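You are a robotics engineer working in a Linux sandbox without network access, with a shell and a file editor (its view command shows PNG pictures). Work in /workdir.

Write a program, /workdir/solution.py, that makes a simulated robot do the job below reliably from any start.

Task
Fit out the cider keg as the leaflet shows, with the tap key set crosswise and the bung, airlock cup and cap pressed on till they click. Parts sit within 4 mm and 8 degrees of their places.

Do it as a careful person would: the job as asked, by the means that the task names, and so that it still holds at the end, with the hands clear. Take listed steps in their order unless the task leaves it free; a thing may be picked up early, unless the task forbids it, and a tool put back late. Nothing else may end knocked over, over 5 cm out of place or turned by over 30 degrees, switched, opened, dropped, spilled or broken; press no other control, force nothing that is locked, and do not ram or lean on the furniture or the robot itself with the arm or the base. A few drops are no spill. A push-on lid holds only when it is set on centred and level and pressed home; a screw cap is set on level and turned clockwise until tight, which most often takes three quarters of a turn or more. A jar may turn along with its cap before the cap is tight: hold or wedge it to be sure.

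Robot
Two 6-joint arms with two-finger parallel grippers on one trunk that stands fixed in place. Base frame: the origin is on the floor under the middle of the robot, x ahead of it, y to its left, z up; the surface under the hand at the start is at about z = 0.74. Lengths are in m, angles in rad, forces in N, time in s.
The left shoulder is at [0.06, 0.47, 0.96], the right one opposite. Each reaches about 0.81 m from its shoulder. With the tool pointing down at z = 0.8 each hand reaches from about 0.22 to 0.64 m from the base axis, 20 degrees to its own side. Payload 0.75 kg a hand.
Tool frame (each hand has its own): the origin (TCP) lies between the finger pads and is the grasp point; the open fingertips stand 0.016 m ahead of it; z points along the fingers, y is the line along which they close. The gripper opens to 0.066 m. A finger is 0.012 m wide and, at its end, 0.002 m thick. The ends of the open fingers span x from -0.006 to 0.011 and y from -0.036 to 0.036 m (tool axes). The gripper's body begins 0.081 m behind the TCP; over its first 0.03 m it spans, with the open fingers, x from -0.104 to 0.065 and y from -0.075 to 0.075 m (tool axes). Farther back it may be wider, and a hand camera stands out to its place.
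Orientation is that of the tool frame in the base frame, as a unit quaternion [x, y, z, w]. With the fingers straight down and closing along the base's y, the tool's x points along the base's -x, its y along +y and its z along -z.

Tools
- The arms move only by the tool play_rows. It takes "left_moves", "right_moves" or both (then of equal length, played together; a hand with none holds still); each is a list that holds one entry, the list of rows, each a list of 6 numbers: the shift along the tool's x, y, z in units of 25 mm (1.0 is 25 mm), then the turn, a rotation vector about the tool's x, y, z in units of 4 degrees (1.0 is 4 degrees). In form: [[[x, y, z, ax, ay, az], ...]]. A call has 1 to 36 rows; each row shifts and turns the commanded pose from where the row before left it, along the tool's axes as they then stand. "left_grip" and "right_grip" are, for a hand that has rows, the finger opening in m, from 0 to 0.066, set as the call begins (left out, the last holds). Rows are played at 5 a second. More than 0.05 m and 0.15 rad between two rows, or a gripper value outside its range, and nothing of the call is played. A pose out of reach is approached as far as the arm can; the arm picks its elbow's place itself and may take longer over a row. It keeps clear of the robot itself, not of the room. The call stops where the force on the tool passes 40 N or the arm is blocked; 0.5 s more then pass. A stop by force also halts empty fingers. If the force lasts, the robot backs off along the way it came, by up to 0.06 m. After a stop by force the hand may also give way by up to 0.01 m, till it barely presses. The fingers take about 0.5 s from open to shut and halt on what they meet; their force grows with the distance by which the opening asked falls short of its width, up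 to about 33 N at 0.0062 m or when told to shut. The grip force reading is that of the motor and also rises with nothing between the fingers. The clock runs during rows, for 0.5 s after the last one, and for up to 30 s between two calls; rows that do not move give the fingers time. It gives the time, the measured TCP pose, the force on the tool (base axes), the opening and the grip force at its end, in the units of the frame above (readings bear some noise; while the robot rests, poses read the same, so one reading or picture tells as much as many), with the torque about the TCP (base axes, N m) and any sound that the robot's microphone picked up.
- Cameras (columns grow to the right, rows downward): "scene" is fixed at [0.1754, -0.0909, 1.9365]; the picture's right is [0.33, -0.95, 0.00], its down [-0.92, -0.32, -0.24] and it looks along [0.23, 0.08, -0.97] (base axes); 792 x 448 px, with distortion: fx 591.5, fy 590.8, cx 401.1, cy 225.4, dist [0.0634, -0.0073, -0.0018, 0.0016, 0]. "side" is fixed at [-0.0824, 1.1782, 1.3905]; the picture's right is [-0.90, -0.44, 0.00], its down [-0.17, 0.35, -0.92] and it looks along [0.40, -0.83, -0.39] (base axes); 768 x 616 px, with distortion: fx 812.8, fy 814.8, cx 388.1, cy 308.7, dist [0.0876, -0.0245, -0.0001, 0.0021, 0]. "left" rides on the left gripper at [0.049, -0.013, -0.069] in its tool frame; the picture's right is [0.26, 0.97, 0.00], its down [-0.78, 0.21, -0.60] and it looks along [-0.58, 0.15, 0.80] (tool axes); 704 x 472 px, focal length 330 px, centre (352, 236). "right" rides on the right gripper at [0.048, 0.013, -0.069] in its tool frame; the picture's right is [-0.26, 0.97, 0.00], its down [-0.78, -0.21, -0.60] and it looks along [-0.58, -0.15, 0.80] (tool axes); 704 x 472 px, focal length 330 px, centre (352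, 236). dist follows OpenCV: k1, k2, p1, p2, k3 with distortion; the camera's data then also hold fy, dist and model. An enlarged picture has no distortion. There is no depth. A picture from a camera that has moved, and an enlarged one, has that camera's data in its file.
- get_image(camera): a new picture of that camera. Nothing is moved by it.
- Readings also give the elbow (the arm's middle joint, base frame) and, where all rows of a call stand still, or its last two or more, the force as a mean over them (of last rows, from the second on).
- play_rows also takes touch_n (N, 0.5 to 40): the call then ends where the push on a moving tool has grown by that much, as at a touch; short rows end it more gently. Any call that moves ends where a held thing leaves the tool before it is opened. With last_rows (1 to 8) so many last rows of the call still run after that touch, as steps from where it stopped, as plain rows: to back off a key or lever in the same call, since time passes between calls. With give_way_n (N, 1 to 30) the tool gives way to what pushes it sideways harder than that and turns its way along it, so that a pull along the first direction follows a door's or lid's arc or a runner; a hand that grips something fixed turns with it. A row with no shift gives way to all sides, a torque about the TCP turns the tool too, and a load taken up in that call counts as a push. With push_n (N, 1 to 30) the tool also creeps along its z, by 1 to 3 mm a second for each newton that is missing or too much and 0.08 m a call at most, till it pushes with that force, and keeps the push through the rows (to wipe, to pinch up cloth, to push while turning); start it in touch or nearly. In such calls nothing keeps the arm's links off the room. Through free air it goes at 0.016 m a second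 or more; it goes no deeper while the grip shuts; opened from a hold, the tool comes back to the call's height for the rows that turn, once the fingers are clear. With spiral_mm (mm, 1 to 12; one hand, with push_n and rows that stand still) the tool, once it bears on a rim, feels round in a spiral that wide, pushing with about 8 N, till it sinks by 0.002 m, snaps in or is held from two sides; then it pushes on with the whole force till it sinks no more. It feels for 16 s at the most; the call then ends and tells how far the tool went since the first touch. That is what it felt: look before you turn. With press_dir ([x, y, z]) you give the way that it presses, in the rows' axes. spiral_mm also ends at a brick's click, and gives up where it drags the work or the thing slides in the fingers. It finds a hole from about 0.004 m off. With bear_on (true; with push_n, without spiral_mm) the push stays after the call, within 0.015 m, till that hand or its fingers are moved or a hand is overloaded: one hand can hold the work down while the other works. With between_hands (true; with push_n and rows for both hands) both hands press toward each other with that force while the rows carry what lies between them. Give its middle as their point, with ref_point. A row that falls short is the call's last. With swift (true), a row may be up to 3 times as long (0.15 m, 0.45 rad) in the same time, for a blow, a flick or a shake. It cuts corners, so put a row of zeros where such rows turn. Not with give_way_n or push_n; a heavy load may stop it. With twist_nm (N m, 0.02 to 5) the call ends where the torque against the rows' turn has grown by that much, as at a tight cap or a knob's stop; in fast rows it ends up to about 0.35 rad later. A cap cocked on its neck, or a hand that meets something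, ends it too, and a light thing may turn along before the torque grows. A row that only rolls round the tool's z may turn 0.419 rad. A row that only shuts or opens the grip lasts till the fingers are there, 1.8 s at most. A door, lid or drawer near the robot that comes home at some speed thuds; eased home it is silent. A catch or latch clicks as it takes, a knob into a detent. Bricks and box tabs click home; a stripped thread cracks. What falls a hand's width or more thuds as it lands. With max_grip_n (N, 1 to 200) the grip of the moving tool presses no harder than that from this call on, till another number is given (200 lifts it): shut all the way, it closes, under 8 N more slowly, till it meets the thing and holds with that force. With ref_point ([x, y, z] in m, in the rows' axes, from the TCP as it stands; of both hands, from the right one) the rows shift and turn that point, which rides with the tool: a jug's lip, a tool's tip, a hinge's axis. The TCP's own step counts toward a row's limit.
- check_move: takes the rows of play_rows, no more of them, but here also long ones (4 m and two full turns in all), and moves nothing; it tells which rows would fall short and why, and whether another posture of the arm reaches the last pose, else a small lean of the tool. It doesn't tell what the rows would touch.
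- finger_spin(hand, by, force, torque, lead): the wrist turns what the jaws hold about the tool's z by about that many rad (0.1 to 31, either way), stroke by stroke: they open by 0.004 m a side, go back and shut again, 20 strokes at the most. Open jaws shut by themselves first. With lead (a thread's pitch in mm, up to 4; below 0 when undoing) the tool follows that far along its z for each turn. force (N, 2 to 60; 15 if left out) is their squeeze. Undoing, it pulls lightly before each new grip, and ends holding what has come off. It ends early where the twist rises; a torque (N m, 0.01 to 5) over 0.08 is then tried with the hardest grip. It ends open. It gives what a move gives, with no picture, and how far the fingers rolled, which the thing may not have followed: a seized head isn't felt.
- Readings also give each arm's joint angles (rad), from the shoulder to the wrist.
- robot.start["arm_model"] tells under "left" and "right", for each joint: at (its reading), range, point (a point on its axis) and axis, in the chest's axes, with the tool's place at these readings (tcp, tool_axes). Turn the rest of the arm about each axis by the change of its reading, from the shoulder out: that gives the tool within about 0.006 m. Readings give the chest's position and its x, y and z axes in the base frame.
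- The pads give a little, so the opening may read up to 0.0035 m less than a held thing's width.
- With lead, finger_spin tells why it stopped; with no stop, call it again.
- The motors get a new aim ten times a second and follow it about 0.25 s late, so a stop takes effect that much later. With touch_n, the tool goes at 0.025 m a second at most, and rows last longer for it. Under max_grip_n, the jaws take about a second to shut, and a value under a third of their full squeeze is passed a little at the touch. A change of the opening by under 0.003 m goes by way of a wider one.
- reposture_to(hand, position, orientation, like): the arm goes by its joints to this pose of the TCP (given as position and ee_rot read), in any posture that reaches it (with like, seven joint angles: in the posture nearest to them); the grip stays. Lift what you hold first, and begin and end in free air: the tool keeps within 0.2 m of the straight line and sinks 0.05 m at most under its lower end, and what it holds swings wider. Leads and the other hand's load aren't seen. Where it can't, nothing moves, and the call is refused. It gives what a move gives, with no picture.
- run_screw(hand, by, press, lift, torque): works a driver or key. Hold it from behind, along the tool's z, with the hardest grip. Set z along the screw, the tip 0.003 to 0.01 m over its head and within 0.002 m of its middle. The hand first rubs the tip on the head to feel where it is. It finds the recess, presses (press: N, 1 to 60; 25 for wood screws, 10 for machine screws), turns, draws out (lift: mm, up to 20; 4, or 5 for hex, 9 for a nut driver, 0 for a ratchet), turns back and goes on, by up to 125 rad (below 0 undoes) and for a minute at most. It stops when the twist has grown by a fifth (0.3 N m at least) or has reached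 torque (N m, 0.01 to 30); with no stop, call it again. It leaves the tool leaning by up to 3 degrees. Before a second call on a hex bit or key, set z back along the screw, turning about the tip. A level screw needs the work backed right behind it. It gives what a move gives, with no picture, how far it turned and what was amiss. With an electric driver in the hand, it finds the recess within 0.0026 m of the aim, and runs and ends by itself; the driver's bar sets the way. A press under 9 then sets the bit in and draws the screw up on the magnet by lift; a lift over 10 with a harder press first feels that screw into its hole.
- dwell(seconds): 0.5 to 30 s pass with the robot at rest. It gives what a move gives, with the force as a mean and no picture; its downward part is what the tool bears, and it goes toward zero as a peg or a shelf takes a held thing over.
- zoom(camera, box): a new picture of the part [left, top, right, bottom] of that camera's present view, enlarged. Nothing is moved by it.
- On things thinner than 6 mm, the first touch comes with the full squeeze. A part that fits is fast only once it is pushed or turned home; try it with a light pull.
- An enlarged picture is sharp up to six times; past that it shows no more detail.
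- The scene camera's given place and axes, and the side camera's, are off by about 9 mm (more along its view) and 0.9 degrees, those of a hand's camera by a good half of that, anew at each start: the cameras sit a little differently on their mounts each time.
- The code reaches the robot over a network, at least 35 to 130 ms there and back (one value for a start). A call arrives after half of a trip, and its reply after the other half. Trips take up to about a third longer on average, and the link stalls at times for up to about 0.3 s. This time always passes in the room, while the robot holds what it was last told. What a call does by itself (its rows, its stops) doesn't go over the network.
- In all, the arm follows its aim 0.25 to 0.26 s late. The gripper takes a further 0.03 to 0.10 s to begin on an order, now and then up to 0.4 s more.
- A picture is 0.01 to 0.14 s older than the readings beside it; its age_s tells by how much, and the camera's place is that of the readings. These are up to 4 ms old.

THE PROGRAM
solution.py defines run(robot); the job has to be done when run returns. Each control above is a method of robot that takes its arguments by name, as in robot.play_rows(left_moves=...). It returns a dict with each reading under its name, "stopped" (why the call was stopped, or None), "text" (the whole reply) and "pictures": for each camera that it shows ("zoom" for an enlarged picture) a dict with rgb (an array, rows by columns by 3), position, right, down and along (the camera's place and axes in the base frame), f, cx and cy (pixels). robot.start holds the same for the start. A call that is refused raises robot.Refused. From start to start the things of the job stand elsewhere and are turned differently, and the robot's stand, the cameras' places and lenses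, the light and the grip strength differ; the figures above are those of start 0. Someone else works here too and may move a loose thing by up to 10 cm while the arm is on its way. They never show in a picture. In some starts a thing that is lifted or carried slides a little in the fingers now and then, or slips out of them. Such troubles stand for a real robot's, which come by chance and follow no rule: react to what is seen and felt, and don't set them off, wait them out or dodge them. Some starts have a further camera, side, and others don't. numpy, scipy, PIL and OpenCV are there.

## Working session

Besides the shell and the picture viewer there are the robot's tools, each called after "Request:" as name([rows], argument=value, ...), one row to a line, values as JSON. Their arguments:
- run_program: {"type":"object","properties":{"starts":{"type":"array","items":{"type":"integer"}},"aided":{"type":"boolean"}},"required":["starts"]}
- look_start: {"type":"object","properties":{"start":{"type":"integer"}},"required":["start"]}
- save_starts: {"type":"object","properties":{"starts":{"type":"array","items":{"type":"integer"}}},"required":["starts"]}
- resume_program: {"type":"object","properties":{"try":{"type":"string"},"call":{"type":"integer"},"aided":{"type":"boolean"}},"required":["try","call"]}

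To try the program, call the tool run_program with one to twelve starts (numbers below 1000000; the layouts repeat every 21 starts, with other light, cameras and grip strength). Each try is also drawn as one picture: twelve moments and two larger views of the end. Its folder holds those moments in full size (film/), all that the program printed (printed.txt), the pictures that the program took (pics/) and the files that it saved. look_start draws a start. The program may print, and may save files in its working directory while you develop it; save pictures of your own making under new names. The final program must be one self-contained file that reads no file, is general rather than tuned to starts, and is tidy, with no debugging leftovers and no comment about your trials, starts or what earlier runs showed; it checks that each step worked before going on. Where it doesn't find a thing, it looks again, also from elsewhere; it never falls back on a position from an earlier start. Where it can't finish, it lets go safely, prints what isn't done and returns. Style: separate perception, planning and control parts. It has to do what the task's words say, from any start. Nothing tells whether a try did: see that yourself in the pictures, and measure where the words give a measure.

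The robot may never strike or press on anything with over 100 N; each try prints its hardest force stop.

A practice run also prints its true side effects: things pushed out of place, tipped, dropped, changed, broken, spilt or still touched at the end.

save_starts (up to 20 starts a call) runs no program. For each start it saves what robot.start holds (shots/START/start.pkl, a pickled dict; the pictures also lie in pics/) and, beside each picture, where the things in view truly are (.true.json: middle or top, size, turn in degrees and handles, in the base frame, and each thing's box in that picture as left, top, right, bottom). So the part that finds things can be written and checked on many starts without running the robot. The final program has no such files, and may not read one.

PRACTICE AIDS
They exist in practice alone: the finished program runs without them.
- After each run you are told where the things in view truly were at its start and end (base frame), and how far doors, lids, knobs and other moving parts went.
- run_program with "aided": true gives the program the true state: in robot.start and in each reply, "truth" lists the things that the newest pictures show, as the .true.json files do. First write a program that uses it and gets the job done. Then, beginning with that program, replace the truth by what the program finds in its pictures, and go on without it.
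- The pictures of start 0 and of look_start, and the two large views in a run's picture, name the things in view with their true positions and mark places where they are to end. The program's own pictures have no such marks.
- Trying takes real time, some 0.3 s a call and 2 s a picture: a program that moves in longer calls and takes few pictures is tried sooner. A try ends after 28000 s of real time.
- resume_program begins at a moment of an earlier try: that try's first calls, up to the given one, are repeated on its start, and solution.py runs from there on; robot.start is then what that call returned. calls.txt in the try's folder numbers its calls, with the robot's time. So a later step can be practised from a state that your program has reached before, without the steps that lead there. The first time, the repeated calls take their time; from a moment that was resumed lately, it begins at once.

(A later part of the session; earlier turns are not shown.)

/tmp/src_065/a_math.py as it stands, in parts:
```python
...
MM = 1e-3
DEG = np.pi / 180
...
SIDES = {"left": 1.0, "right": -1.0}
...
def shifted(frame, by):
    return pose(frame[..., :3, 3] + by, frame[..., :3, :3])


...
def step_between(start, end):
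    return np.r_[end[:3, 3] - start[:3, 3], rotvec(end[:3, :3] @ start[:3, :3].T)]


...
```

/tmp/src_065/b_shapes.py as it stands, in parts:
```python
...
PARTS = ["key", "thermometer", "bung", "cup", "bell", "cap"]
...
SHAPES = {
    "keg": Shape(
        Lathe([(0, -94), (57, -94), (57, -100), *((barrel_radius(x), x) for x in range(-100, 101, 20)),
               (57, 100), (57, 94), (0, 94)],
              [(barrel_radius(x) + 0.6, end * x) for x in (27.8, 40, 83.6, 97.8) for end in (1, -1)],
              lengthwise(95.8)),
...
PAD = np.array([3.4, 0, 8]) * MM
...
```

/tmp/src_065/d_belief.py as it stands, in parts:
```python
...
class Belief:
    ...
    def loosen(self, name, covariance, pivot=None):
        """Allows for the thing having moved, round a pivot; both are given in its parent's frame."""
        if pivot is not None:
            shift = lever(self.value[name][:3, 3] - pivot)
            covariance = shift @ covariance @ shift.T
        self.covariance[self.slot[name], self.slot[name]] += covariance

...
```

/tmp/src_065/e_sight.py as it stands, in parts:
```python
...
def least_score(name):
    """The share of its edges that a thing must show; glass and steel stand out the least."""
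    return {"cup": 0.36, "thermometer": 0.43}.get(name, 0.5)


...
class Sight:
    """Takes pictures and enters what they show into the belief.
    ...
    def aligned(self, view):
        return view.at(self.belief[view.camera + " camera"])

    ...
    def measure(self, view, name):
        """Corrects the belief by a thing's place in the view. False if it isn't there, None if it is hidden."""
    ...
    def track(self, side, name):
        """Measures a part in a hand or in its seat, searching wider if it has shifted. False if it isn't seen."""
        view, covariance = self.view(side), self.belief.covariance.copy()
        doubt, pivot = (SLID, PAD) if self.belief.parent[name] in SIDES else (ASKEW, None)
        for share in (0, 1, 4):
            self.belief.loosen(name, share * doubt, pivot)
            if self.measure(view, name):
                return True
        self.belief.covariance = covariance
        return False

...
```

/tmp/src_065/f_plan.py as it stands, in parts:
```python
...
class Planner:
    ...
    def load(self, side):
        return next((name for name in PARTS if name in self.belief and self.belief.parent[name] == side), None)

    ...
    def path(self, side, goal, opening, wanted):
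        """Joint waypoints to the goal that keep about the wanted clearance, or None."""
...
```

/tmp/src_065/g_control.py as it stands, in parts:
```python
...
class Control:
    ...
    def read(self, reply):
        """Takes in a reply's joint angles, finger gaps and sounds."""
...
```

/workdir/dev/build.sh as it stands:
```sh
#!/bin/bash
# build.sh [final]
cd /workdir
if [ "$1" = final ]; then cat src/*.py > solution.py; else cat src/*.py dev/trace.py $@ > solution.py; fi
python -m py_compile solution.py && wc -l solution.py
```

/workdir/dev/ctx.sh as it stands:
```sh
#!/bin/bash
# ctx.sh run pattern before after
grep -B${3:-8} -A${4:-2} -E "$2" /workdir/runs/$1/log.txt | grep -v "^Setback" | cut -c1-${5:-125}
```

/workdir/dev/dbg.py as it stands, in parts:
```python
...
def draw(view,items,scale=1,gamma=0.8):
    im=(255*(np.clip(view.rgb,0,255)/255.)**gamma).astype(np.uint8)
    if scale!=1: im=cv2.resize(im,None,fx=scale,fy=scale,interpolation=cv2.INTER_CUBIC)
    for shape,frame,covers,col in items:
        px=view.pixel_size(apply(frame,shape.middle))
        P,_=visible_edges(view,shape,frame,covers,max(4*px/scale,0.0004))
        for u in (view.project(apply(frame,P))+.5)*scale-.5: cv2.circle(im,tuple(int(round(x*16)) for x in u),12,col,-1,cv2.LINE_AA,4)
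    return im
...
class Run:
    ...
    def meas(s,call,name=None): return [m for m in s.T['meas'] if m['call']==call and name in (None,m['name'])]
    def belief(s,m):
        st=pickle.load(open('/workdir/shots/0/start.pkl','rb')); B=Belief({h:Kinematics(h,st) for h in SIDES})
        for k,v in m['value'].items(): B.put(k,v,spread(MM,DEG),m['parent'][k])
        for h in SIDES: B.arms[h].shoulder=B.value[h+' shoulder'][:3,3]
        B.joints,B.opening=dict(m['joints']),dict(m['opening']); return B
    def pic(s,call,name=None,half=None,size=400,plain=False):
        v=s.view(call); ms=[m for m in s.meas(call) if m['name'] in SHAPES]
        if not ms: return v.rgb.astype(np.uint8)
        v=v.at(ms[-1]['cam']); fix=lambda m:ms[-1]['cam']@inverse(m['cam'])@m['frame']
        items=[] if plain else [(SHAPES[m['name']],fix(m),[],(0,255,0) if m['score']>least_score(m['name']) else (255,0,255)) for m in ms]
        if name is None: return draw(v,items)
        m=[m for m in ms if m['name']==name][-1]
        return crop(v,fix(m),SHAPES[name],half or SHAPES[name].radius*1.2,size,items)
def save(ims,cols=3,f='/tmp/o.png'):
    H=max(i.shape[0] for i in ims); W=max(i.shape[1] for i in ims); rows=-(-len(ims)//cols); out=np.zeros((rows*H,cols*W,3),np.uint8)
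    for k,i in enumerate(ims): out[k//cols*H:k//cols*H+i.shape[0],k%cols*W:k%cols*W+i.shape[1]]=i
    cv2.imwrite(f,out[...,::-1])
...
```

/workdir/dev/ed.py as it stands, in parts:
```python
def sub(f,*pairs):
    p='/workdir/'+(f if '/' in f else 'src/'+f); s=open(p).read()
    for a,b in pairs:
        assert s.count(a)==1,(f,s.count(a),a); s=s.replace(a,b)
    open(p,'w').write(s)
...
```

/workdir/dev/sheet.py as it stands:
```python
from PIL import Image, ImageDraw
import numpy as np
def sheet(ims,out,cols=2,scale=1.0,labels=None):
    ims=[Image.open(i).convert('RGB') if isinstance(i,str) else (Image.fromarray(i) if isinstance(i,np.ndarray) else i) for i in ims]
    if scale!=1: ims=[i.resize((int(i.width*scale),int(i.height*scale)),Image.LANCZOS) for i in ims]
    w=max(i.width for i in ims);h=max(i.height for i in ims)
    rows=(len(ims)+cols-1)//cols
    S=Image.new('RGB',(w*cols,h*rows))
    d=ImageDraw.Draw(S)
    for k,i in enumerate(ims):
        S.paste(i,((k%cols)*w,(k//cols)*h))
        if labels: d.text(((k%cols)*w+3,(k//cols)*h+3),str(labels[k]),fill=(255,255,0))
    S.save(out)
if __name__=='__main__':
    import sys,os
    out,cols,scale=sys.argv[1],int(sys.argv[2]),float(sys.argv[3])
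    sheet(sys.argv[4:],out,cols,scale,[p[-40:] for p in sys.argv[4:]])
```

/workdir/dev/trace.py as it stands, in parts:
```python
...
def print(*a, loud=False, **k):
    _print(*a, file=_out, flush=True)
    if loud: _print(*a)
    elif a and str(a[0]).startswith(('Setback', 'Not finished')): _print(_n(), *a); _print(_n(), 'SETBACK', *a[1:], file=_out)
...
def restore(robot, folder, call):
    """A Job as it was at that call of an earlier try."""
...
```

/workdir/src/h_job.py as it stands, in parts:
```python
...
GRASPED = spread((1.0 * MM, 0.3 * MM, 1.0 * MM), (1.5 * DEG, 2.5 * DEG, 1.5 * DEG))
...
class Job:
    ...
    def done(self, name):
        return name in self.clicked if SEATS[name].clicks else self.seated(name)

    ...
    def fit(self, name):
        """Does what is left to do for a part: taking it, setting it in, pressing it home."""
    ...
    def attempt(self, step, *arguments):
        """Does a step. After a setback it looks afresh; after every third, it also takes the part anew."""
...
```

Request:
run_program(starts=[286,290,293,294,295,296,297,298,299,300,301,302])

```text
start 286: the program ran to its end; ended at 602 s after 436 calls; force stops 0; side effects: none; picture: runs/066_start286/film.png
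truly, at the start (base frame, m): oak keg middle [0.587, -0.047, 0.831], turned -87.0 degrees; tap key middle [0.633, 0.181, 0.811], turned -91.0 degrees; dial thermometer middle [0.43, 0.421, 0.778], turned -91.0 degrees; airlock bell middle [0.455, -0.353, 0.763], turned -5.0 degrees; bored bung middle [0.313, 0.032, 0.755], turned 154.0 degrees; airlock cup middle [0.466, -0.068, 0.779], turned -3.0 degrees; airlock cap middle [0.45, -0.225, 0.753], turned 49.0 degrees
truly, at the end (base frame, m): oak keg middle [0.639, -0.084, 0.831], turned -88.0 degrees; tap key middle [0.643, -0.199, 0.815], turned 1.0 degrees; dial thermometer middle [0.636, -0.005, 0.901], turned -108.0 degrees; airlock bell middle [0.637, -0.057, 0.973], turned 99.0 degrees; bored bung middle [0.638, -0.057, 0.918], turned 86.0 degrees; airlock cup middle [0.638, -0.057, 0.951], turned 49.0 degrees; airlock cap middle [0.638, -0.057, 0.99], turned -19.0 degrees
#30 Setback: the keg is not where it was
real 674 s cpu 38 s calls 436 pics 218

start 290: the program ran to its end; ended at 616 s after 438 calls; force stops 0; side effects: none; picture: runs/066_start290/film.png
truly, at the start (base frame, m): oak keg middle [0.553, -0.054, 0.831], turned -102.0 degrees; tap key middle [0.602, 0.168, 0.811], turned -104.0 degrees; dial thermometer middle [0.548, 0.364, 0.778], turned -24.0 degrees; airlock bell middle [0.4, -0.085, 0.763], turned -156.0 degrees; bored bung middle [0.363, 0.164, 0.755], turned 159.0 degrees; airlock cup middle [0.324, -0.34, 0.779], turned 164.0 degrees; airlock cap middle [0.302, -0.199, 0.753], turned -76.0 degrees; tall fitting block middle [0.61, 0.2, 0.776], turned -104.0 degrees; low fitting block middle [0.54, -0.25, 0.754], turned -90.0 degrees
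truly, at the end (base frame, m): oak keg middle [0.498, -0.128, 0.831], turned -96.0 degrees; tap key middle [0.486, -0.242, 0.815], turned -7.0 degrees; dial thermometer middle [0.506, -0.05, 0.901], turned -131.0 degrees; airlock bell middle [0.502, -0.101, 0.973], turned -116.0 degrees; bored bung middle [0.501, -0.101, 0.918], turned 173.0 degrees; airlock cup middle [0.501, -0.101, 0.951], turned -102.0 degrees; airlock cap middle [0.501, -0.101, 0.99], turned -162.0 degrees
#20 Setback: the keg is not where it was
real 647 s cpu 40 s calls 438 pics 221

start 293: the program ran to its end; ended at 465 s after 360 calls; force stops 0; side effects: none; picture: runs/066_start293/film.png
truly, at the start (base frame, m): oak keg middle [0.323, -0.066, 0.831], turned 99.0 degrees; tap key middle [0.573, 0.155, 0.811], turned -104.0 degrees; dial thermometer middle [0.476, 0.46, 0.778], turned 50.0 degrees; airlock bell middle [0.459, -0.416, 0.763], turned -95.0 degrees; bored bung middle [0.447, 0.214, 0.755], turned 170.0 degrees; airlock cup middle [0.474, 0.094, 0.779], turned -160.0 degrees; airlock cap middle [0.568, -0.033, 0.753], turned 132.0 degrees; tall fitting block middle [0.581, 0.187, 0.776], turned -104.0 degrees; low fitting block middle [0.54, -0.25, 0.754], turned -90.0 degrees
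truly, at the end (base frame, m): oak keg middle [0.323, -0.066, 0.831], turned 99.0 degrees; tap key middle [0.305, 0.047, 0.815], turned -170.0 degrees; dial thermometer middle [0.336, -0.143, 0.901], turned -170.0 degrees; airlock bell middle [0.328, -0.092, 0.973], turned 16.0 degrees; bored bung middle [0.328, -0.093, 0.918], turned -161.0 degrees; airlock cup middle [0.328, -0.093, 0.951], turned 140.0 degrees; airlock cap middle [0.328, -0.092, 0.99], turned 101.0 degrees
real 539 s cpu 31 s calls 360 pics 186

start 294: the program ran to its end; ended at 474 s after 354 calls; force stops 0; side effects: none; picture: runs/066_start294/film.png
truly, at the start (base frame, m): oak keg middle [0.424, 0.105, 0.831], turned -160.0 degrees; tap key middle [0.545, 0.334, 0.811], turned -112.0 degrees; dial thermometer middle [0.291, 0.416, 0.778], turned -178.0 degrees; airlock bell middle [0.446, -0.281, 0.763], turned 42.0 degrees; bored bung middle [0.403, 0.336, 0.755], turned -109.0 degrees; airlock cup middle [0.323, -0.269, 0.779], turned -42.0 degrees; airlock cap middle [0.434, -0.351, 0.753], turned -129.0 degrees; tall fitting block middle [0.557, 0.364, 0.776], turned -112.0 degrees; low fitting block middle [0.54, -0.2, 0.754], turned -90.0 degrees
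truly, at the end (base frame, m): oak keg middle [0.424, 0.105, 0.831], turned -160.0 degrees; tap key middle [0.317, 0.065, 0.815], turned -70.0 degrees; dial thermometer middle [0.498, 0.132, 0.901], turned 6.0 degrees; airlock bell middle [0.451, 0.114, 0.973], turned 169.0 degrees; bored bung middle [0.45, 0.114, 0.918], turned 161.0 degrees; airlock cup middle [0.45, 0.114, 0.951], turned -121.0 degrees; airlock cap middle [0.449, 0.114, 0.99], turned 2.0 degrees
real 541 s cpu 30 s calls 354 pics 185

start 295: the program ran to its end; ended at 532 s after 401 calls; force stops 0; side effects: none; picture: runs/066_start295/film.png
truly, at the start (base frame, m): oak keg middle [0.389, 0.052, 0.831], turned -133.0 degrees; tap key middle [0.619, 0.217, 0.811], turned -115.0 degrees; dial thermometer middle [0.656, 0.155, 0.778], turned 153.0 degrees; airlock bell middle [0.573, -0.348, 0.763], turned 146.0 degrees; bored bung middle [0.393, 0.358, 0.755], turned 50.0 degrees; airlock cup middle [0.626, 0.025, 0.779], turned -132.0 degrees; airlock cap middle [0.457, -0.339, 0.753], turned -56.0 degrees; low fitting block middle [0.54, -0.2, 0.754], turned -90.0 degrees; tall fitting block middle [0.633, 0.247, 0.776], turned -115.0 degrees
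truly, at the end (base frame, m): oak keg middle [0.389, 0.052, 0.831], turned -133.0 degrees; tap key middle [0.31, -0.031, 0.815], turned -43.0 degrees; dial thermometer middle [0.443, 0.111, 0.901], turned 163.0 degrees; airlock bell middle [0.406, 0.073, 0.973], turned 131.0 degrees; bored bung middle [0.407, 0.072, 0.918], turned 156.0 degrees; airlock cup middle [0.407, 0.072, 0.951], turned -76.0 degrees; airlock cap middle [0.407, 0.072, 0.99], turned 69.0 degrees
real 590 s cpu 34 s calls 401 pics 209

start 296: the program ran to its end; ended at 501 s after 400 calls; force stops 0; side effects: none; picture: runs/066_start296/film.png
truly, at the start (base frame, m): oak keg middle [0.47, -0.101, 0.831], turned 52.0 degrees; tap key middle [0.638, 0.147, 0.811], turned -64.0 degrees; dial thermometer middle [0.476, 0.417, 0.778], turned -38.0 degrees; airlock bell middle [0.456, -0.295, 0.763], turned -92.0 degrees; bored bung middle [0.427, 0.088, 0.755], turned -91.0 degrees; airlock cup middle [0.588, -0.422, 0.779], turned 28.0 degrees; airlock cap middle [0.379, -0.354, 0.753], turned 96.0 degrees; low fitting block middle [0.54, -0.3, 0.754], turned -90.0 degrees
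truly, at the end (base frame, m): oak keg middle [0.494, -0.045, 0.831], turned 49.0 degrees; tap key middle [0.568, 0.042, 0.815], turned -42.0 degrees; dial thermometer middle [0.442, -0.105, 0.901], turned -143.0 degrees; airlock bell middle [0.476, -0.066, 0.973], turned -143.0 degrees; bored bung middle [0.476, -0.066, 0.918], turned 177.0 degrees; airlock cup middle [0.476, -0.066, 0.951], turned 18.0 degrees; airlock cap middle [0.475, -0.066, 0.99], turned 26.0 degrees
#18 Setback: the keg is not where it was
real 566 s cpu 31 s calls 400 pics 205

start 297: the program ran to its end; ended at 482 s after 380 calls; force stops 0; side effects: none; picture: runs/066_start297/film.png
truly, at the start (base frame, m): oak keg middle [0.382, 0.025, 0.831], turned 103.0 degrees; tap key middle [0.579, 0.273, 0.811], turned -97.0 degrees; dial thermometer middle [0.605, 0.214, 0.778], turned -75.0 degrees; airlock bell middle [0.555, -0.126, 0.763], turned 78.0 degrees; bored bung middle [0.397, 0.309, 0.755], turned -70.0 degrees; airlock cup middle [0.554, -0.074, 0.779], turned -13.0 degrees; airlock cap middle [0.54, -0.419, 0.753], turned 30.0 degrees; low fitting block middle [0.54, -0.25, 0.754], turned -90.0 degrees
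truly, at the end (base frame, m): oak keg middle [0.382, 0.025, 0.831], turned 103.0 degrees; tap key middle [0.356, 0.137, 0.815], turned -167.0 degrees; dial thermometer middle [0.399, -0.052, 0.901], turned 147.0 degrees; airlock bell middle [0.388, -0.002, 0.973], turned 61.0 degrees; bored bung middle [0.388, -0.002, 0.918], turned -177.0 degrees; airlock cup middle [0.388, -0.002, 0.951], turned -30.0 degrees; airlock cap middle [0.388, -0.002, 0.99], turned 13.0 degrees
real 528 s cpu 31 s calls 380 pics 191

start 298: the program ran to its end; ended at 523 s after 397 calls; force stops 0; side effects: none; picture: runs/066_start298/film.png
truly, at the start (base frame, m): oak keg middle [0.421, -0.026, 0.831], turned -13.0 degrees; tap key middle [0.536, 0.133, 0.811], turned -88.0 degrees; dial thermometer middle [0.347, 0.213, 0.778], turned 114.0 degrees; airlock bell middle [0.638, -0.097, 0.763], turned 5.0 degrees; bored bung middle [0.69, 0.22, 0.755], turned 104.0 degrees; airlock cup middle [0.592, -0.393, 0.779], turned -5.0 degrees; airlock cap middle [0.403, -0.236, 0.753], turned -53.0 degrees; tall fitting block middle [0.535, 0.166, 0.776], turned -88.0 degrees; low fitting block middle [0.54, -0.3, 0.754], turned -90.0 degrees
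truly, at the end (base frame, m): oak keg middle [0.421, -0.026, 0.831], turned -13.0 degrees; tap key middle [0.533, -0.051, 0.815], turned -104.0 degrees; dial thermometer middle [0.344, -0.009, 0.901], turned 79.0 degrees; bored bung middle [0.394, -0.02, 0.918], turned 92.0 degrees; airlock cup middle [0.394, -0.02, 0.951], turned 93.0 degrees; airlock cap middle [0.394, -0.02, 0.99], turned -106.0 degrees
#116 Setback: the left arm was stopped: stopped in row 7 (left hand): the held thing left the tool; the commanded pose is now the measured one
real 590 s cpu 40 s calls 397 pics 210

start 299: the program ran to its end; ended at 538 s after 407 calls; force stops 0; side effects: none; picture: runs/066_start299/film.png
truly, at the start (base frame, m): oak keg middle [0.37, -0.064, 0.831], turned 3.0 degrees; tap key middle [0.626, 0.135, 0.811], turned -93.0 degrees; dial thermometer middle [0.343, 0.226, 0.778], turned -76.0 degrees; airlock bell middle [0.501, 0.127, 0.763], turned -32.0 degrees; bored bung middle [0.473, 0.281, 0.755], turned -10.0 degrees; airlock cup middle [0.494, -0.185, 0.779], turned 8.0 degrees; airlock cap middle [0.372, -0.249, 0.753], turned 27.0 degrees
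truly, at the end (base frame, m): oak keg middle [0.37, -0.064, 0.831], turned 3.0 degrees; tap key middle [0.484, -0.058, 0.815], turned -87.0 degrees; dial thermometer middle [0.29, -0.068, 0.901], turned -141.0 degrees; airlock bell middle [0.342, -0.065, 0.973], turned -19.0 degrees; bored bung middle [0.342, -0.065, 0.918], turned -76.0 degrees; airlock cup middle [0.342, -0.065, 0.951], turned -19.0 degrees; airlock cap middle [0.342, -0.065, 0.99], turned -30.0 degrees
real 576 s cpu 38 s calls 407 pics 193

start 300: the program ran to its end; ended at 535 s after 407 calls; force stops 0; side effects: none; picture: runs/066_start300/film.png
truly, at the start (base frame, m): oak keg middle [0.383, -0.084, 0.831], turned -6.0 degrees; tap key middle [0.546, 0.287, 0.811], turned -74.0 degrees; dial thermometer middle [0.365, 0.322, 0.778], turned -133.0 degrees; airlock bell middle [0.589, -0.106, 0.763], turned -64.0 degrees; bored bung middle [0.601, 0.108, 0.755], turned 83.0 degrees; airlock cup middle [0.585, -0.417, 0.779], turned 128.0 degrees; airlock cap middle [0.411, -0.267, 0.753], turned 26.0 degrees; low fitting block middle [0.54, -0.25, 0.754], turned -90.0 degrees
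truly, at the end (base frame, m): oak keg middle [0.383, -0.084, 0.831], turned -6.0 degrees; tap key middle [0.497, -0.096, 0.815], turned -96.0 degrees; dial thermometer middle [0.304, -0.075, 0.901], turned -75.0 degrees; airlock bell middle [0.357, -0.082, 0.973], turned -71.0 degrees; bored bung middle [0.356, -0.081, 0.918], turned 77.0 degrees; airlock cup middle [0.356, -0.081, 0.951], turned -138.0 degrees; airlock cap middle [0.356, -0.081, 0.99], turned -14.0 degrees
real 584 s cpu 39 s calls 407 pics 195

start 301: the program ran to its end; ended at 480 s after 363 calls; force stops 0; side effects: none; picture: runs/066_start301/film.png
truly, at the start (base frame, m): oak keg middle [0.351, 0.017, 0.831], turned 99.0 degrees; tap key middle [0.604, 0.274, 0.811], turned -95.0 degrees; dial thermometer middle [0.624, 0.468, 0.778], turned -15.0 degrees; airlock bell middle [0.567, 0.201, 0.763], turned -171.0 degrees; bored bung middle [0.312, 0.233, 0.755], turned -143.0 degrees; airlock cup middle [0.512, 0.127, 0.779], turned 22.0 degrees; airlock cap middle [0.444, -0.27, 0.753], turned -114.0 degrees; low fitting block middle [0.54, -0.15, 0.754], turned -90.0 degrees; tall fitting block middle [0.607, 0.307, 0.776], turned -95.0 degrees; leaflet middle [0.729, -0.138, 0.873], turned -90.0 degrees
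truly, at the end (base frame, m): oak keg middle [0.351, 0.017, 0.831], turned 99.0 degrees; tap key middle [0.334, 0.13, 0.815], turned -171.0 degrees; dial thermometer middle [0.363, -0.061, 0.901], turned 131.0 degrees; airlock bell middle [0.355, -0.009, 0.973], turned 97.0 degrees; bored bung middle [0.355, -0.01, 0.918], turned 133.0 degrees; airlock cup middle [0.355, -0.01, 0.951], turned 40.0 degrees; airlock cap middle [0.355, -0.01, 0.99], turned -15.0 degrees
real 543 s cpu 31 s calls 363 pics 190

start 302: the program ran to its end; ended at 598 s after 421 calls; force stops 0; side effects: none; picture: runs/066_start302/film.png
truly, at the start (base frame, m): oak keg middle [0.543, -0.035, 0.831], turned -66.0 degrees; tap key middle [0.535, 0.296, 0.811], turned -80.0 degrees; dial thermometer middle [0.461, 0.334, 0.778], turned 132.0 degrees; airlock bell middle [0.517, -0.291, 0.763], turned -22.0 degrees; bored bung middle [0.293, 0.251, 0.755], turned -171.0 degrees; airlock cup middle [0.343, -0.269, 0.779], turned 78.0 degrees; airlock cap middle [0.411, -0.258, 0.753], turned 58.0 degrees; tall fitting block middle [0.529, 0.329, 0.776], turned -80.0 degrees; low fitting block middle [0.59, -0.25, 0.754], turned -90.0 degrees
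truly, at the end (base frame, m): oak keg middle [0.543, -0.035, 0.831], turned -66.0 degrees; tap key middle [0.59, -0.14, 0.815], turned -156.0 degrees; dial thermometer middle [0.511, 0.038, 0.901], turned -108.0 degrees; airlock bell middle [0.531, -0.011, 0.973], turned 64.0 degrees; bored bung middle [0.532, -0.01, 0.918], turned -91.0 degrees; airlock cup middle [0.532, -0.01, 0.951], turned -18.0 degrees; airlock cap middle [0.532, -0.01, 0.99], turned -18.0 degrees
#187 Setback: the bung is not where it was
#216 Setback: the left arm doesn't reach
real 625 s cpu 38 s calls 421 pics 223
```

```bash
cd /workdir && cat dev/x11.py; grep -n "bell in seat" runs/066_start298/log.txt | tail -2; grep -n "see ./cap" runs/066_start298/log.txt | tail -14 | cut -c1-60; dev/ctx.sh 066_start298 "SETBACK" 8 0 150; grep "search scene" runs/066_start298/log.txt | tail -1; dev/ctx.sh 066_start302 "SETBACK the left" 6 0 150
```

```text
# practice only: how far off centre the cap may be let go
def _x(robot):
    J = restore(robot, *_FROM); rng = np.random.default_rng(_SEED)
    def enter(self, side, name, tool_at):
        a = rng.uniform(0, 6.28); off = _OFFS.pop(0) * MM * np.array([np.cos(a), np.sin(a), 0])
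        J.control.settle(side, shifted(tool_at(4 * MM), off), 1 * MM)
        J.control.line(side, shifted(tool_at(-2 * MM), off), GENTLE, free=False)
        J.look(side, name); o = J.offset(name)
        print('before', _s(o[:3, 3] / MM), 'aside %.1f' % (np.hypot(*o[:2, 3]) / MM), 'F', _s(J.control.reply[side + '_contact_force']), 'pops', J.control.pops, loud=True)
    Job.enter = enter
    while _OFFS:
        try: J.insert('cap', J.ready_grip('cap'))
        except Setback as e: print('  setback', e, loud=True); J.get_clear(); J.survey()
        o = J.offset('cap'); print('   after', _s(o[:3, 3] / MM), 'tilt %.0f' % (angle_between(o[:3, 2], UP) / DEG), 'pops', J.control.pops, loud=True)
        if _OFFS: J.secure(); J.pick('cap')
_run = _x
_FROM, _SEED, _OFFS = ('056_start211', 446), 1, [1, 1.5, 1.5, 1.5, 2, 2, 2, 2, 2.5, 2.5, 2.5, 3]
517:      bell in seat: [-0.7 1.2 8.1] tilt [0.4 -0.5] sd [0.3 0.4 0.3]
526:      bell in seat: [-0.2 0.4 0.1] tilt [-0.2 0.2] sd [0.3 0.4 0.4]
565:   #356 see r/cap 0.80 n124 d[0.0 -0.0 -0.0][-0.0 0.0 -0
570:   #358 see r/cap 0.80 n124 d[-0.0 -0.0 0.0][0.0 -0.0 0.
580:   #363 see r/cap 0.80 n124 d[0.0 0.0 -0.0][-0.0 -0.0 0.
583:   #364 see l/cap 0.80 n54 d[-0.9 -0.6 0.7][-0.1 0.2 -0.
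591:   #368 see r/cap 0.79 n124 d[0.2 0.2 -0.1][0.1 -0.1 0.0
594:   #369 see l/cap 0.85 n54 d[-0.4 -0.4 0.1][-0.2 0.3 -0.
600:   #372 see r/cap 0.77 n146 d[1.0 0.2 0.9][0.4 -0.0 0.0]
603:   #373 see l/cap 0.85 n136 d[-0.2 -0.5 0.4][-0.1 0.0 -0
611:   #377 see r/cap 0.74 n69 d[0.3 0.2 0.1][0.0 0.0 0.1] s
614:   #378 see s/cap 0.00 n0 d[0.0 0.0 0.0][0.0 0.0 0.0] sd
619:   #380 see r/cap 0.70 n116 d[-0.1 0.1 0.1][0.0 -0.1 0.0
622:   #381 see s/cap 0.00 n0 d[0.0 0.0 0.0][0.0 0.0 0.0] sd
627:   #383 see r/cap 0.70 n147 d[-0.1 0.2 -0.2][-0.0 -0.1 0
630:   #384 see s/cap 0.00 n0 d[0.0 0.0 0.0][0.0 0.0 0.0] sd
   #111 see l/thermometer 0.79 n84 d[-0.1 -0.4 -0.3][-0.0 -0.0 -0.1] sd[0.5 0.5 0.7]
   #112 move l 19mm short[-0.2 -0.2 -0.1][-0.0 0.0 0.2] F[-0.4 -2.1 3.4]
   #113 grip l 0 -> 4.5 F33
   #114 move l 45mm short[-1.1 -0.8 1.4][-0.3 -0.1 -0.2] F[-0.2 -0.8 -5.8]
   #115 see l/thermometer 0.89 n43 d[-0.1 0.4 0.1][-0.1 -0.0 0.0] sd[1.3 1.1 1.1]
#115 t=183 PASS_OVER thermometer
   #116 TEXT stopped in row 7 (left hand): the held thing left the tool; the commanded pose is now the measured one
#116 SETBACK the left arm was stopped: stopped in row 7 (left hand): the held thing left the tool; the commanded pose is now the measured one
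   #130 search scene thermometer [352.4 145.2 753.2] tilt 76
   #215 see s/bung 0.45 n13 d[-0.6 0.7 0.0][-0.1 -0.1 0.0] sd[1.9 2.0 2.2]
   #216 see l/bung 0.41 n98 d[-1.7 1.5 -4.2][1.7 2.6 0.2] sd[1.8 1.8 2.0]
   #216 see l/bung 0.38 n92 d[-2.5 2.2 -5.1][3.8 4.8 0.3] sd[3.3 3.4 3.6]
   #216 see l/bung 0.78 n98 d[2.1 -2.2 -2.1][-5.6 -5.1 -0.2] sd[6.4 6.6 7.0]
      bung in seat: [1.9 -0.8 95.0] tilt [-7.0 -2.3] sd [0.8 0.8 0.8]
#216 SETBACK the left arm doesn't reach
```

Request:
save_starts(starts=[290])

```text
shots/290: start.pkl, pics/000_scene.true.json, pics/000_right.true.json, pics/000_left.true.json, pics/000_side.true.json
```

```bash
cd /workdir && cat > /tmp/v.py <<'E'
exec(open('/workdir/dev/dbg.py').read())
a=Run('066_start298'); save([a.pic(373,'cup',0.06,400,True)],1)
E
python /tmp/v.py; cat > dev/x12.py <<'E'


# practice only: a hand-over of a part that has slid
def _x(robot):
    J = restore(robot, '065_start290', 127)
    J.attempt(J.fit_all, PARTS[:2]); print('done', J.done('thermometer'), loud=True)
_run = _x
E
dev/build.sh dev/x12.py
```

```text
2615 solution.py
```

Request:
resume_program(try="065_start290", call=127)

```text
start 290: the program ran to its end; ended at 315 s after 68 calls; force stops 0; side effects: none; picture: runs/068_start290/film.png
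truly, at the start (base frame, m): oak keg middle [0.553, -0.054, 0.831], turned -102.0 degrees; tap key middle [0.602, 0.168, 0.811], turned -104.0 degrees; dial thermometer middle [0.548, 0.364, 0.778], turned -24.0 degrees; airlock bell middle [0.4, -0.085, 0.763], turned -156.0 degrees; bored bung middle [0.363, 0.164, 0.755], turned 159.0 degrees; airlock cup middle [0.324, -0.34, 0.779], turned 164.0 degrees; airlock cap middle [0.302, -0.199, 0.753], turned -76.0 degrees; tall fitting block middle [0.61, 0.2, 0.776], turned -104.0 degrees; low fitting block middle [0.54, -0.25, 0.754], turned -90.0 degrees
truly, at the end (base frame, m): oak keg middle [0.553, -0.054, 0.831], turned -102.0 degrees; tap key middle [0.528, -0.166, 0.815], turned -13.0 degrees; dial thermometer middle [0.57, 0.024, 0.901], turned -110.0 degrees; airlock bell middle [0.4, -0.085, 0.763], turned -156.0 degrees; bored bung middle [0.363, 0.164, 0.755], turned 159.0 degrees; airlock cup middle [0.324, -0.34, 0.779], turned 164.0 degrees; airlock cap middle [0.302, -0.199, 0.753], turned -76.0 degrees
done True
real 86 s cpu 10 s calls 68 pics 39
```

```bash
cd /workdir && head -24 runs/068_start290/log.txt | cut -c1-130; dev/build.sh
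```

```text
#0 t=226 FIT thermometer
#0 t=226 PASS_OVER thermometer
   #1 move l 551mm short[2.1 -0.6 0.3][-0.1 0.0 0.0] F[5.2 -7.7 3.2]
   #2 push l relax moved[-0.3 -0.4 0.2][-0.0 -0.2 -0.1] F[-0.9 0.6 -2.8] lead[-2.0 0.0 0.0 3.0 2.0 0.0]
#2 t=237 GRASP thermometer R x0 z70 w40 p50 o62 c0.7
   #3 grip r 62 -> 62.6 F0
   #4 move r 523mm short[2.0 1.9 1.2][0.3 0.7 -0.1] F[-7.5 -4.8 -3.2]
   #5 see r/thermometer 0.41 n102 d[-1.9 -4.3 -2.5][3.1 -0.1 2.1] sd[1.9 2.6 2.7]
   #6 see r/thermometer 0.37 n107 d[-1.6 -1.0 -8.0][-0.9 -0.7 0.6] sd[4.2 3.0 4.7]
   #7 see r/thermometer 0.45 n107 d[-1.7 -1.3 -7.4][-0.6 -0.6 0.7] sd[4.2 3.0 4.7]
   #8 move r 57mm short[0.0 -0.1 0.4][-0.1 -0.5 0.3] F[-6.3 -6.4 -2.0]
   #9 see r/thermometer 0.41 n105 d[0.4 -2.9 0.5][0.6 0.3 0.1] sd[0.9 1.8 1.4]
   #10 see r/thermometer 0.38 n104 d[0.2 -1.9 -0.4][-0.2 -0.0 0.0] sd[3.7 2.2 3.5]
   #11 see r/thermometer 0.43 n105 d[0.5 -3.9 0.8][0.6 -0.0 0.3] sd[3.7 2.2 3.5]
   #12 move r 32mm short[-0.2 -1.3 0.4][0.3 0.1 -0.1] F[-6.2 -7.8 -2.9]
   #13 see r/thermometer 0.39 n98 d[-0.3 0.4 -0.7][-0.0 0.2 -0.1] sd[0.8 1.1 1.0]
   #14 see r/thermometer 0.39 n99 d[-0.3 -0.1 -0.6][-0.2 0.2 -0.0] sd[3.5 1.7 3.0]
   #15 see r/thermometer 0.40 n99 d[-0.4 0.5 -1.0][-0.2 0.2 -0.0] sd[3.5 1.7 3.0]
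   #15 see r/thermometer 0.72 n92 d[3.7 -11.4 -4.2][2.0 0.9 0.2] sd[3.8 3.5 4.2]
   #16 move r 14mm short[-0.1 -1.3 -1.1][0.1 0.0 0.0] F[0.9 0.3 3.4]
   #17 move r 2mm short[-0.8 -0.5 1.2][0.2 -0.2 0.0] F[2.3 5.1 2.2]
   #18 move r 2mm short[0.6 0.7 -0.1][-0.1 0.1 -0.0] F[6.8 6.3 -0.1]
   #19 grip r 0 -> 38.5 F24
   #20 grip l 15 -> 14.8 F0
2608 solution.py
```

View /tmp/o.png

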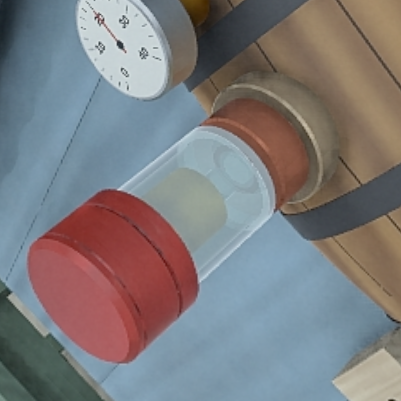

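```bash
cd /workdir && sed -n 44,66p src/e_sight.py; sed -n '/def match/,/def check/p' src/e_sight.py; sed -n '/^def fit_pose/,/^def silh/p' src/c_vision.py; grep -n "track(" src/*.py
```

```text
# The ways the cap can hang cocked on the cup's rim, in the frame of its seat.
COCKINGS = [pose(rotation=turns_of(0, heading)) @ pose(np.array([0, -2, 4]) * MM, turns_of(tilt, 0))
            for tilt in (12, 25) for heading in range(0, 360, 30)]

# The largest pixel with which each camera is still of use.
COARSEST = {"scene": 4 * MM, "left": 2.5 * MM, "right": 2.5 * MM}
ENOUGH_EDGES, SURE = 25, 0.7 * MM
FIT_NOISE = spread(0.2 * MM, 0.15 * DEG)
READING_NOISE = spread(0.35 * MM, 0.1 * DEG)
SLID = spread((3 * MM, 0.2 * MM, 3 * MM), (1 * DEG, 5 * DEG, 1 * DEG))
TIPPED = spread(0, (0, 2.3 * DEG, 0))
ASKEW = spread((1.5 * MM, 1.5 * MM, 4 * MM), 4 * DEG)


def least_score(name):
    """The share of its edges that a thing must show; glass and steel stand out the least."""
    return {"cup": 0.36, "thermometer": 0.43}.get(name, 0.5)


@functools.lru_cache(None)
def filling(name):
    """Points all through a thing, in its own frame."""
    shape = SHAPES[name]
    def match(self, view, name, shape, covers, noise):
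        """Fits a thing near where it is expected. Returns the fit and its prior covariance."""
        expected = self.belief[name]
        prior = self.belief.doubt(name, view.camera + " camera") + noise
        view, middle = self.aligned(view), apply(expected, shape.middle)
        to_middle = lever(middle - expected[:3, 3])[:3]
        across = view.frame[:3, :2].T @ to_middle
        doubt = np.sqrt(np.linalg.eigvalsh(across @ prior @ across.T)[-1])
        starts = [expected]
        if doubt > 0.8 * MM:
            cell = max(shape.radius / 70, doubt / 14, view.pixel_size(middle))
            starts += [frame for _, frame in scan(view, shape, [expected], 3.5 * doubt, cell, covers)]
        reach = np.clip(3 * doubt, 1.5 * MM, max(shape.radius / 14, 2.5 * MM))
        fits = [fit_pose([view], shape, start, expected, prior, covers, reach) for start in starts]
        for fit in fits:
            step = step_between(expected, fit.frame)
            surprise = max(step @ np.linalg.solve(prior, step) - 9, 0)
            fit.score *= np.exp(-surprise / 60) * min(fit.count / ENOUGH_EDGES, 1)
        return max(fits, key=lambda fit: fit.score), prior

    def measure(self, view, name):
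        """Corrects the belief by a thing's place in the view. False if it isn't there, None if it is hidden."""
        noise = FIT_NOISE if self.belief.parent[name] == view.camera else FIT_NOISE + READING_NOISE
        fit, prior = self.match(view, name, SHAPES[name], self.covers(view.camera, name), noise)
        loose = name in PARTS and self.belief.parent[name] is None
        if fit.score < (least_score(name) - 0.04 if loose else max(least_score(name), 0.41)):
            return None if fit.count < ENOUGH_EDGES else False
        self.learn(view, name, fit, prior)
        return True

    def learn(self, view, name, fit, prior):
        """Takes in a fit. From afar a part's distance is unsure, but it can't be sunk in the table."""
        self.belief.learn(name, view.camera + " camera", fit, prior)
        if name in PARTS and self.belief.parent[name] is None and view.camera == "scene":
            frame, eye = self.belief[name], self.aligned(view).eye
            sunk = resting(name, frame[:3, :3], frame[:3, 3])[2, 3] - frame[2, 3]
            way = eye - apply(frame, SHAPES[name].middle)
            self.belief.value[name] = shifted(frame, max(sunk - 1 * MM, 0) * way / way[2])

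    def check(self, camera, name):
def fit_pose(views, shape, start, prior, covariance, covers=(), reach=3 * MM, rounds=3, count=160):
    """Moves the shape from start till its edges lie on those of the views."""
    frame, stiffness = start, np.linalg.inv(covariance)
    for turn in range(rounds):
        width = reach * 0.45 ** turn
        matches = [EdgeMatch(view, shape, frame, covers, 1.5 * width, count) for view in views]
        matches = [match for match in matches if len(match.points) > 3]
        if not matches:
            return Fit(start, covariance, 0.0, 0)
        for share in (0.6, 0.5, 0.4, 0.3, 0.25, 0.2, 0.2):
            normal, pull = stiffness.copy(), stiffness @ step_between(frame, prior)
            for match in matches:
                blur = max(share * width / match.pixel, 0.7)
                gaps, weights, jacobian = match.residuals(frame, blur)
                weighted = jacobian.T * weights / (blur ** 2 + 0.5) / max(1.0, len(gaps) / 40)
                normal += weighted @ jacobian
                pull += weighted @ gaps
            frame = nudged(frame, np.linalg.solve(normal, pull))
    support = np.concatenate([match.support(frame, max(1.0, 0.3 * MM / match.pixel)) for match in matches])
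    return Fit(frame, np.linalg.inv(normal), support.mean(), len(support))


def edge_maps(rgb, directions=8):
    """For each direction, how clearly the picture has an edge with that normal (0 to 1)."""
    smooth = cv2.GaussianBlur(rgb, (0, 0), 0.8)
    scale = 1 / (8 * (smooth.mean(-1) + 40))
    dx, dy = cv2.Sobel(smooth, cv2.CV_32F, 1, 0), cv2.Sobel(smooth, cv2.CV_32F, 0, 1)
    xx, xy, yy = ((a * b).sum(-1) * scale ** 2 for a, b in ((dx, dx), (dx, dy), (dy, dy)))
    energy = xx + yy + 1e-9
    maps = []
    for turn in np.arange(directions) * np.pi / directions:
        cos, sin = float(np.cos(turn)), float(np.sin(turn))
        aligned = (xx * cos * cos + 2 * xy * cos * sin + yy * sin * sin) / energy
        maps.append(energy / (energy + 0.04 ** 2) * (aligned ** 4 - 0.27))
    return maps


def slide_template(maps, pixels, kinds, reach):
    """The mean of maps[kind] under the pixels, for every shift of up to reach pixels."""
    total, size = np.zeros((2 * reach + 1,) * 2, np.float32), 2 * reach + 1
    count = 0
    for (x, y), kind in zip(np.round(pixels).astype(int) - reach, kinds):
        if min(x, y) >= 0 and max(x, y) + size <= len(maps[kind]):
            total += maps[kind][y:y + size, x:x + size]
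            count += 1
    return total / max(count, 1)


def scan(view, shape, frames, reach, cell, covers=(), keep=3):
    """Slides the shape, in each of the poses, across the view by up to reach.

    Returns the best places as (score, pose); each pose is swung about the camera.
    """
    middle = apply(frames[0], shape.middle)
    distance = np.linalg.norm(middle - view.eye)
    aimed, valid = view.aimed(middle, reach + min(1.25 * shape.radius, 0.9 * distance) + 2 * cell, cell)
    maps, steps = [m * valid for m in edge_maps(aimed.rgb)], int(reach / cell)
    found = []
    for frame in frames:
        points, tangents = visible_edges(view, shape, frame, covers, max(2 * cell, shape.radius / 16))
        if len(points) < 8:
            continue
        pixels, normals = edge_normals(aimed, frame, points, tangents)
        kinds = np.round(np.arctan2(normals[:, 1], normals[:, 0]) * len(maps) / np.pi).astype(int) % len(maps)
        score = slide_template(maps, pixels, kinds, steps)
        peaks = np.argwhere(score >= cv2.dilate(score, np.ones((7, 7))))
        for y, x in peaks[np.argsort(-score[tuple(peaks.T)])[:keep]]:
            swing = rot_between(middle - view.eye, aimed.rays(aimed.centre + (x - steps, y - steps)))
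            found.append((score[y, x], pose(view.eye, swing) @ shifted(frame, -view.eye)))
    return sorted(found, key=lambda item: -item[0])[:keep]


def silhouettes(view, shape, frame, reach, keep=5):
src/e_sight.py:307:    def track(self, side, name):
src/h_job.py:186:                    or self.belief.parent[name] in SIDES and self.sight.track(side, name)):
src/h_job.py:301:        self.sight.track(side, name)
src/h_job.py:315:        self.sight.track(choice.side, name)
src/h_job.py:324:        self.approach(side, lambda above: shifted(choice.frame, above * UP), lambda: self.sight.track(side, name), 0)
src/h_job.py:341:        if name in unseen and name not in self.clicked and not self.sight.track(side, name):
```

```bash
cd /workdir && cat > /tmp/v.py <<'E'
import pickle,glob,collections,numpy as np
H=collections.defaultdict(list)
for f in glob.glob('/workdir/runs/06[12456]_start*/trace.pkl')+glob.glob('/workdir/runs/05[0126]_start*/trace.pkl'):
    T=pickle.load(open(f,'rb'))
    for m in T['meas']:
        n=m['name']
        if m['camera']!='scene' and n in('key','thermometer','bung','cup','bell','cap') and m['score']>0.2:
            p=m['parent'][n]; kind='own' if p==m['camera'] else 'other' if p in('left','right') else 'table' if p is None else 'seat'
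            H[n,kind].append(m['score'])
b=[.2,.3,.36,.43,.5,.55,.6,.65,.7,.8,1]; print(' '*22,b)
for k in sorted(H): print('%-24s'%' '.join(k),np.histogram(H[k],b)[0])
E
python /tmp/v.py; grep -h "see [lr]/thermometer 0\.\(4[3-9]\|5[0-9]\)" runs/06[12456]_start*/log.txt | cut -c1-110 | head -50
```

```text
                       [0.2, 0.3, 0.36, 0.43, 0.5, 0.55, 0.6, 0.65, 0.7, 0.8, 1]
bell other               [  0   0   0   4  13  16  23  29  20 210]
bell own                 [  0   0   0   0   0   0   1   4 108 600]
bell seat                [ 14   8  12   7   4   3   7  20 160  22]
bell table               [  0   0   0   0   0   0   0   0  18 295]
bung other               [  1   2   3   5   6   3   4  10  13 175]
bung own                 [  3   3   7   3   1   3   1   9 233 399]
bung seat                [ 77  31  58 100 112 140 156 134 279 418]
bung table               [  0   0   0   0   0   0   0   0   3 338]
cap other                [  0   0   0   1   0   2   0  10  88 101]
cap own                  [  0   0   0   1   0   1   0   7  57 551]
cap seat                 [ 12   8   6   0   2   0   3  25 199 239]
cap table                [  1   0   0   3   1   0   1   0  15 305]
cup other                [  0   4  10  10  12  28  80 101 115   4]
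cup own                  [  5   2  10  13  84 195 204 194  92   0]
cup seat                 [ 35  33  34  47  59 133 273 424 866 374]
cup table                [ 11   2   2   0   1  20  85 116  85   0]
key other                [  9  11  15   5   7  10  14  26 155 177]
key own                  [  8   4   7  21  14   7   9  24 216 486]
key seat                 [  1   1   0   1   2   5  18  59 305 305]
thermometer other        [  3   6   9  12   7   6  29  44 163 311]
thermometer own          [  9  12   6   3   3   3   4  31 275 574]
thermometer seat         [  1   0   0   0   0   0   4   9 125  75]
thermometer table        [  0   0   0   0   1   2  14  31 182 148]
   #201 see l/thermometer 0.47 n59 d[0.5 0.8 0.2][0.7 -0.6 0.1] sd[1.0 1.1 1.1]
   #146 see l/thermometer 0.58 n22 d[-0.2 0.1 -0.3][0.0 -0.0 -0.0] sd[0.8 0.7 0.6]
   #165 see l/thermometer 0.48 n54 d[1.9 0.2 1.2][0.3 -0.1 0.2] sd[0.7 0.8 0.7]
   #168 see l/thermometer 0.56 n54 d[1.0 0.2 0.3][0.5 -0.6 -0.1] sd[0.7 0.7 0.6]
   #144 see l/thermometer 0.49 n21 d[-0.0 0.1 -0.1][0.1 -0.0 0.0] sd[0.8 0.8 0.6]
   #155 see r/thermometer 0.58 n35 d[-0.1 0.0 0.1][-0.0 -0.1 -0.0] sd[0.9 0.7 0.6]
   #160 see r/thermometer 0.53 n26 d[-0.1 0.1 0.2][-0.2 -0.2 -0.0] sd[0.8 0.7 0.6]
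   #146 see l/thermometer 0.48 n18 d[0.1 0.1 -0.1][0.0 0.0 0.0] sd[0.8 0.7 0.5]
   #169 see l/thermometer 0.45 n16 d[-0.7 -0.8 -0.4][0.1 -0.0 -0.2] sd[0.8 0.8 0.6]
   #153 see l/thermometer 0.45 n18 d[2.0 0.5 0.1][0.2 -0.5 0.1] sd[0.9 0.7 0.8]
   #157 see l/thermometer 0.50 n19 d[0.3 0.0 0.1][0.1 -0.2 -0.0] sd[0.7 0.7 0.6]
   #162 see l/thermometer 0.51 n20 d[-0.2 -0.1 0.0][-0.0 -0.0 0.1] sd[0.7 0.7 0.6]
   #123 see l/thermometer 0.46 n44 d[0.8 -0.0 -1.6][-0.0 2.5 0.1] sd[1.5 0.8 1.1]
   #127 see l/thermometer 0.54 n42 d[-4.4 0.2 -6.9][-0.5 -2.4 -0.1] sd[4.1 1.2 3.2]
   #97 see l/thermometer 0.56 n17 d[0.9 -0.2 -0.0][0.2 0.5 -0.0] sd[1.5 0.8 1.1]
   #176 see r/thermometer 0.48 n17 d[-0.3 0.0 -0.0][-0.0 -0.0 0.0] sd[0.8 0.7 0.6]
   #98 see l/thermometer 0.45 n13 d[0.7 0.4 0.1][0.1 -0.2 0.0] sd[1.3 1.2 1.1]
```

```bash
cd /workdir && python - <<'E'
exec(open('/workdir/dev/ed.py').read())
sub('e_sight.py',
('''    def measure(self, view, name):
''','''    def measure(self, view, name, least=0):
'''),
('''        if fit.score < (least_score(name) - 0.04 if loose else max(least_score(name), 0.41)):
''','''        if fit.score < max(least, least_score(name) - 0.04 if loose else max(least_score(name), 0.41)):
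'''),
('''        """Measures a part in a hand or in its seat, searching wider if it has shifted. False if it isn't seen."""
        view, covariance = self.view(side), self.belief.covariance.copy()
''','''        """Measures a part in a hand or in its seat, searching wider if it has shifted. False if it isn't seen.

        A weak fit counts only if no good one is to be had farther off.
        """
        view, covariance = self.view(side), self.belief.covariance
'''),
('''        for share in (0, 1, 4):
            self.belief.loosen(name, share * doubt, pivot)
            if self.measure(view, name):
''','''        for least, share in itertools.product((1.35 * least_score(name), 0), (0, 1, 5)):
            self.belief.covariance = covariance.copy()
            self.belief.loosen(name, share * doubt, pivot)
            if self.measure(view, name, least):
'''))
E
cat > /tmp/v.py <<'E'
exec(open('/workdir/dev/dbg.py').read())
import os,re
np.set_printoptions(precision=1,suppress=True,linewidth=200)
ims=[]
for d in sorted(glob.glob('/workdir/runs/06[12456]_start*')):
    a=Run(os.path.basename(d)); seen=set()
    for m in a.T['meas']:
        n,h=m['name'],m['camera']
        if n in PARTS and h in SIDES and m['parent'][n]==h and (m['call'],n) not in seen and a.T['calls'][m['call']-1][0]=='get_image' and len({x['name'] for x in a.meas(m['call'])})==1:
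            seen.add((m['call'],n))
            if m['score']>=1.35*least_score(n): continue
            B=a.belief(m); B.covariance*=1e-4; B.loosen(n,GRASPED,PAD); S=Sight.__new__(Sight); S.belief=B; v=a.view(m['call']); S.view=lambda *x:v
            sc=[]; old=S.match
            def mt(*x):
                f,p=old(*x); sc.append(round(float(f.score),2)); return f,p
            S.match=mt; v0=B.value[n]; ok=S.track(h,n)
            st=step_between(v0,B.value[n]); print(d[-12:],m['call'],n,'old',[round(float(x['score']),2) for x in a.meas(m['call'])],'new',sc,ok,st[:3]/MM,st[3:]/DEG)
            ims.append(cv2.resize(draw(S.aligned(v),[(SHAPES[n],B[n],[],(0,255,0))])[100:472,150:560],(300,272)))
save(ims[:20],5)
E
python /tmp/v.py
```

```text
061_start225 101 key old [0.46, 0.46, 0.51] new [0.46, 0.46, 0.51, 0.46, 0.46, 0.51] True [-0.5 -0.3  3. ] [ 0.3  3.6 -0.8]
061_start225 184 thermometer old [0.34, 0.62] new [0.34, 0.73] True [ 6.5 -2.2  8.1] [ 0.9 -0.  -1.3]
061_start226 144 key old [0.39, 0.51] new [0.39, 0.51, 0.53, 0.39, 0.51] True [ 0.3  0.5 -3.4] [0.4 7.7 1. ]
061_start234 99 thermometer old [0.28, 0.21, 0.26] new [0.32, 0.21, 0.26, 0.32, 0.21, 0.26] False [0. 0. 0.] [0. 0. 0.]
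062_start240 134 thermometer old [0.33, 0.33, 0.33] new [0.33, 0.33, 0.33, 0.33, 0.33, 0.33] False [0. 0. 0.] [0. 0. 0.]
062_start250 195 bung old [0.6] new [0.58, 0.85] True [-0.4 -0.2  4.2] [ 0.3 -4.2 -0.2]
064_start282 129 thermometer old [0.29, 0.3, 0.3] new [0.3, 0.3, 0.3, 0.3, 0.3, 0.3] False [0. 0. 0.] [0. 0. 0.]
064_start282 520 cap old [0.11, 0.82] new [0.82] True [ 2.4 -0.1  1.8] [ 0.1 -2.  -0.4]
065_start282 136 thermometer old [0.3, 0.3, 0.3] new [0.3, 0.3, 0.3, 0.3, 0.3, 0.3] False [0. 0. 0.] [0. 0. 0.]
065_start286 123 thermometer old [0.46] new [0.45, 0.52, 0.57, 0.45] True [ 0.4 -0.   1.3] [ 0.2  1.1 -0. ]
065_start290 127 thermometer old [0.41, 0.54] new [0.4, 0.53, 0.59] True [ 3.8 -0.5 11.7] [-0.2 -2.5  0.1]
066_start294 97 thermometer old [0.56] new [0.56, 0.56, 0.56, 0.56] True [-0.8 -0.  -0.3] [-0.1  0.6 -0.1]
066_start296 68 key old [0.67] new [0.67, 0.82] True [-0.7  0.4  2.9] [-0.5 -1.5  0.2]
066_start297 98 thermometer old [0.45] new [0.45, 0.45, 0.46, 0.45] True [0.7 0.1 0.3] [-0.   0.2 -0.1]
066_start302 216 bung old [0.41, 0.38, 0.78] new [0.38, 0.45, 0.77] True [-1.  -0.1  3.6] [ 0.3 -7.6 -0.1]
```

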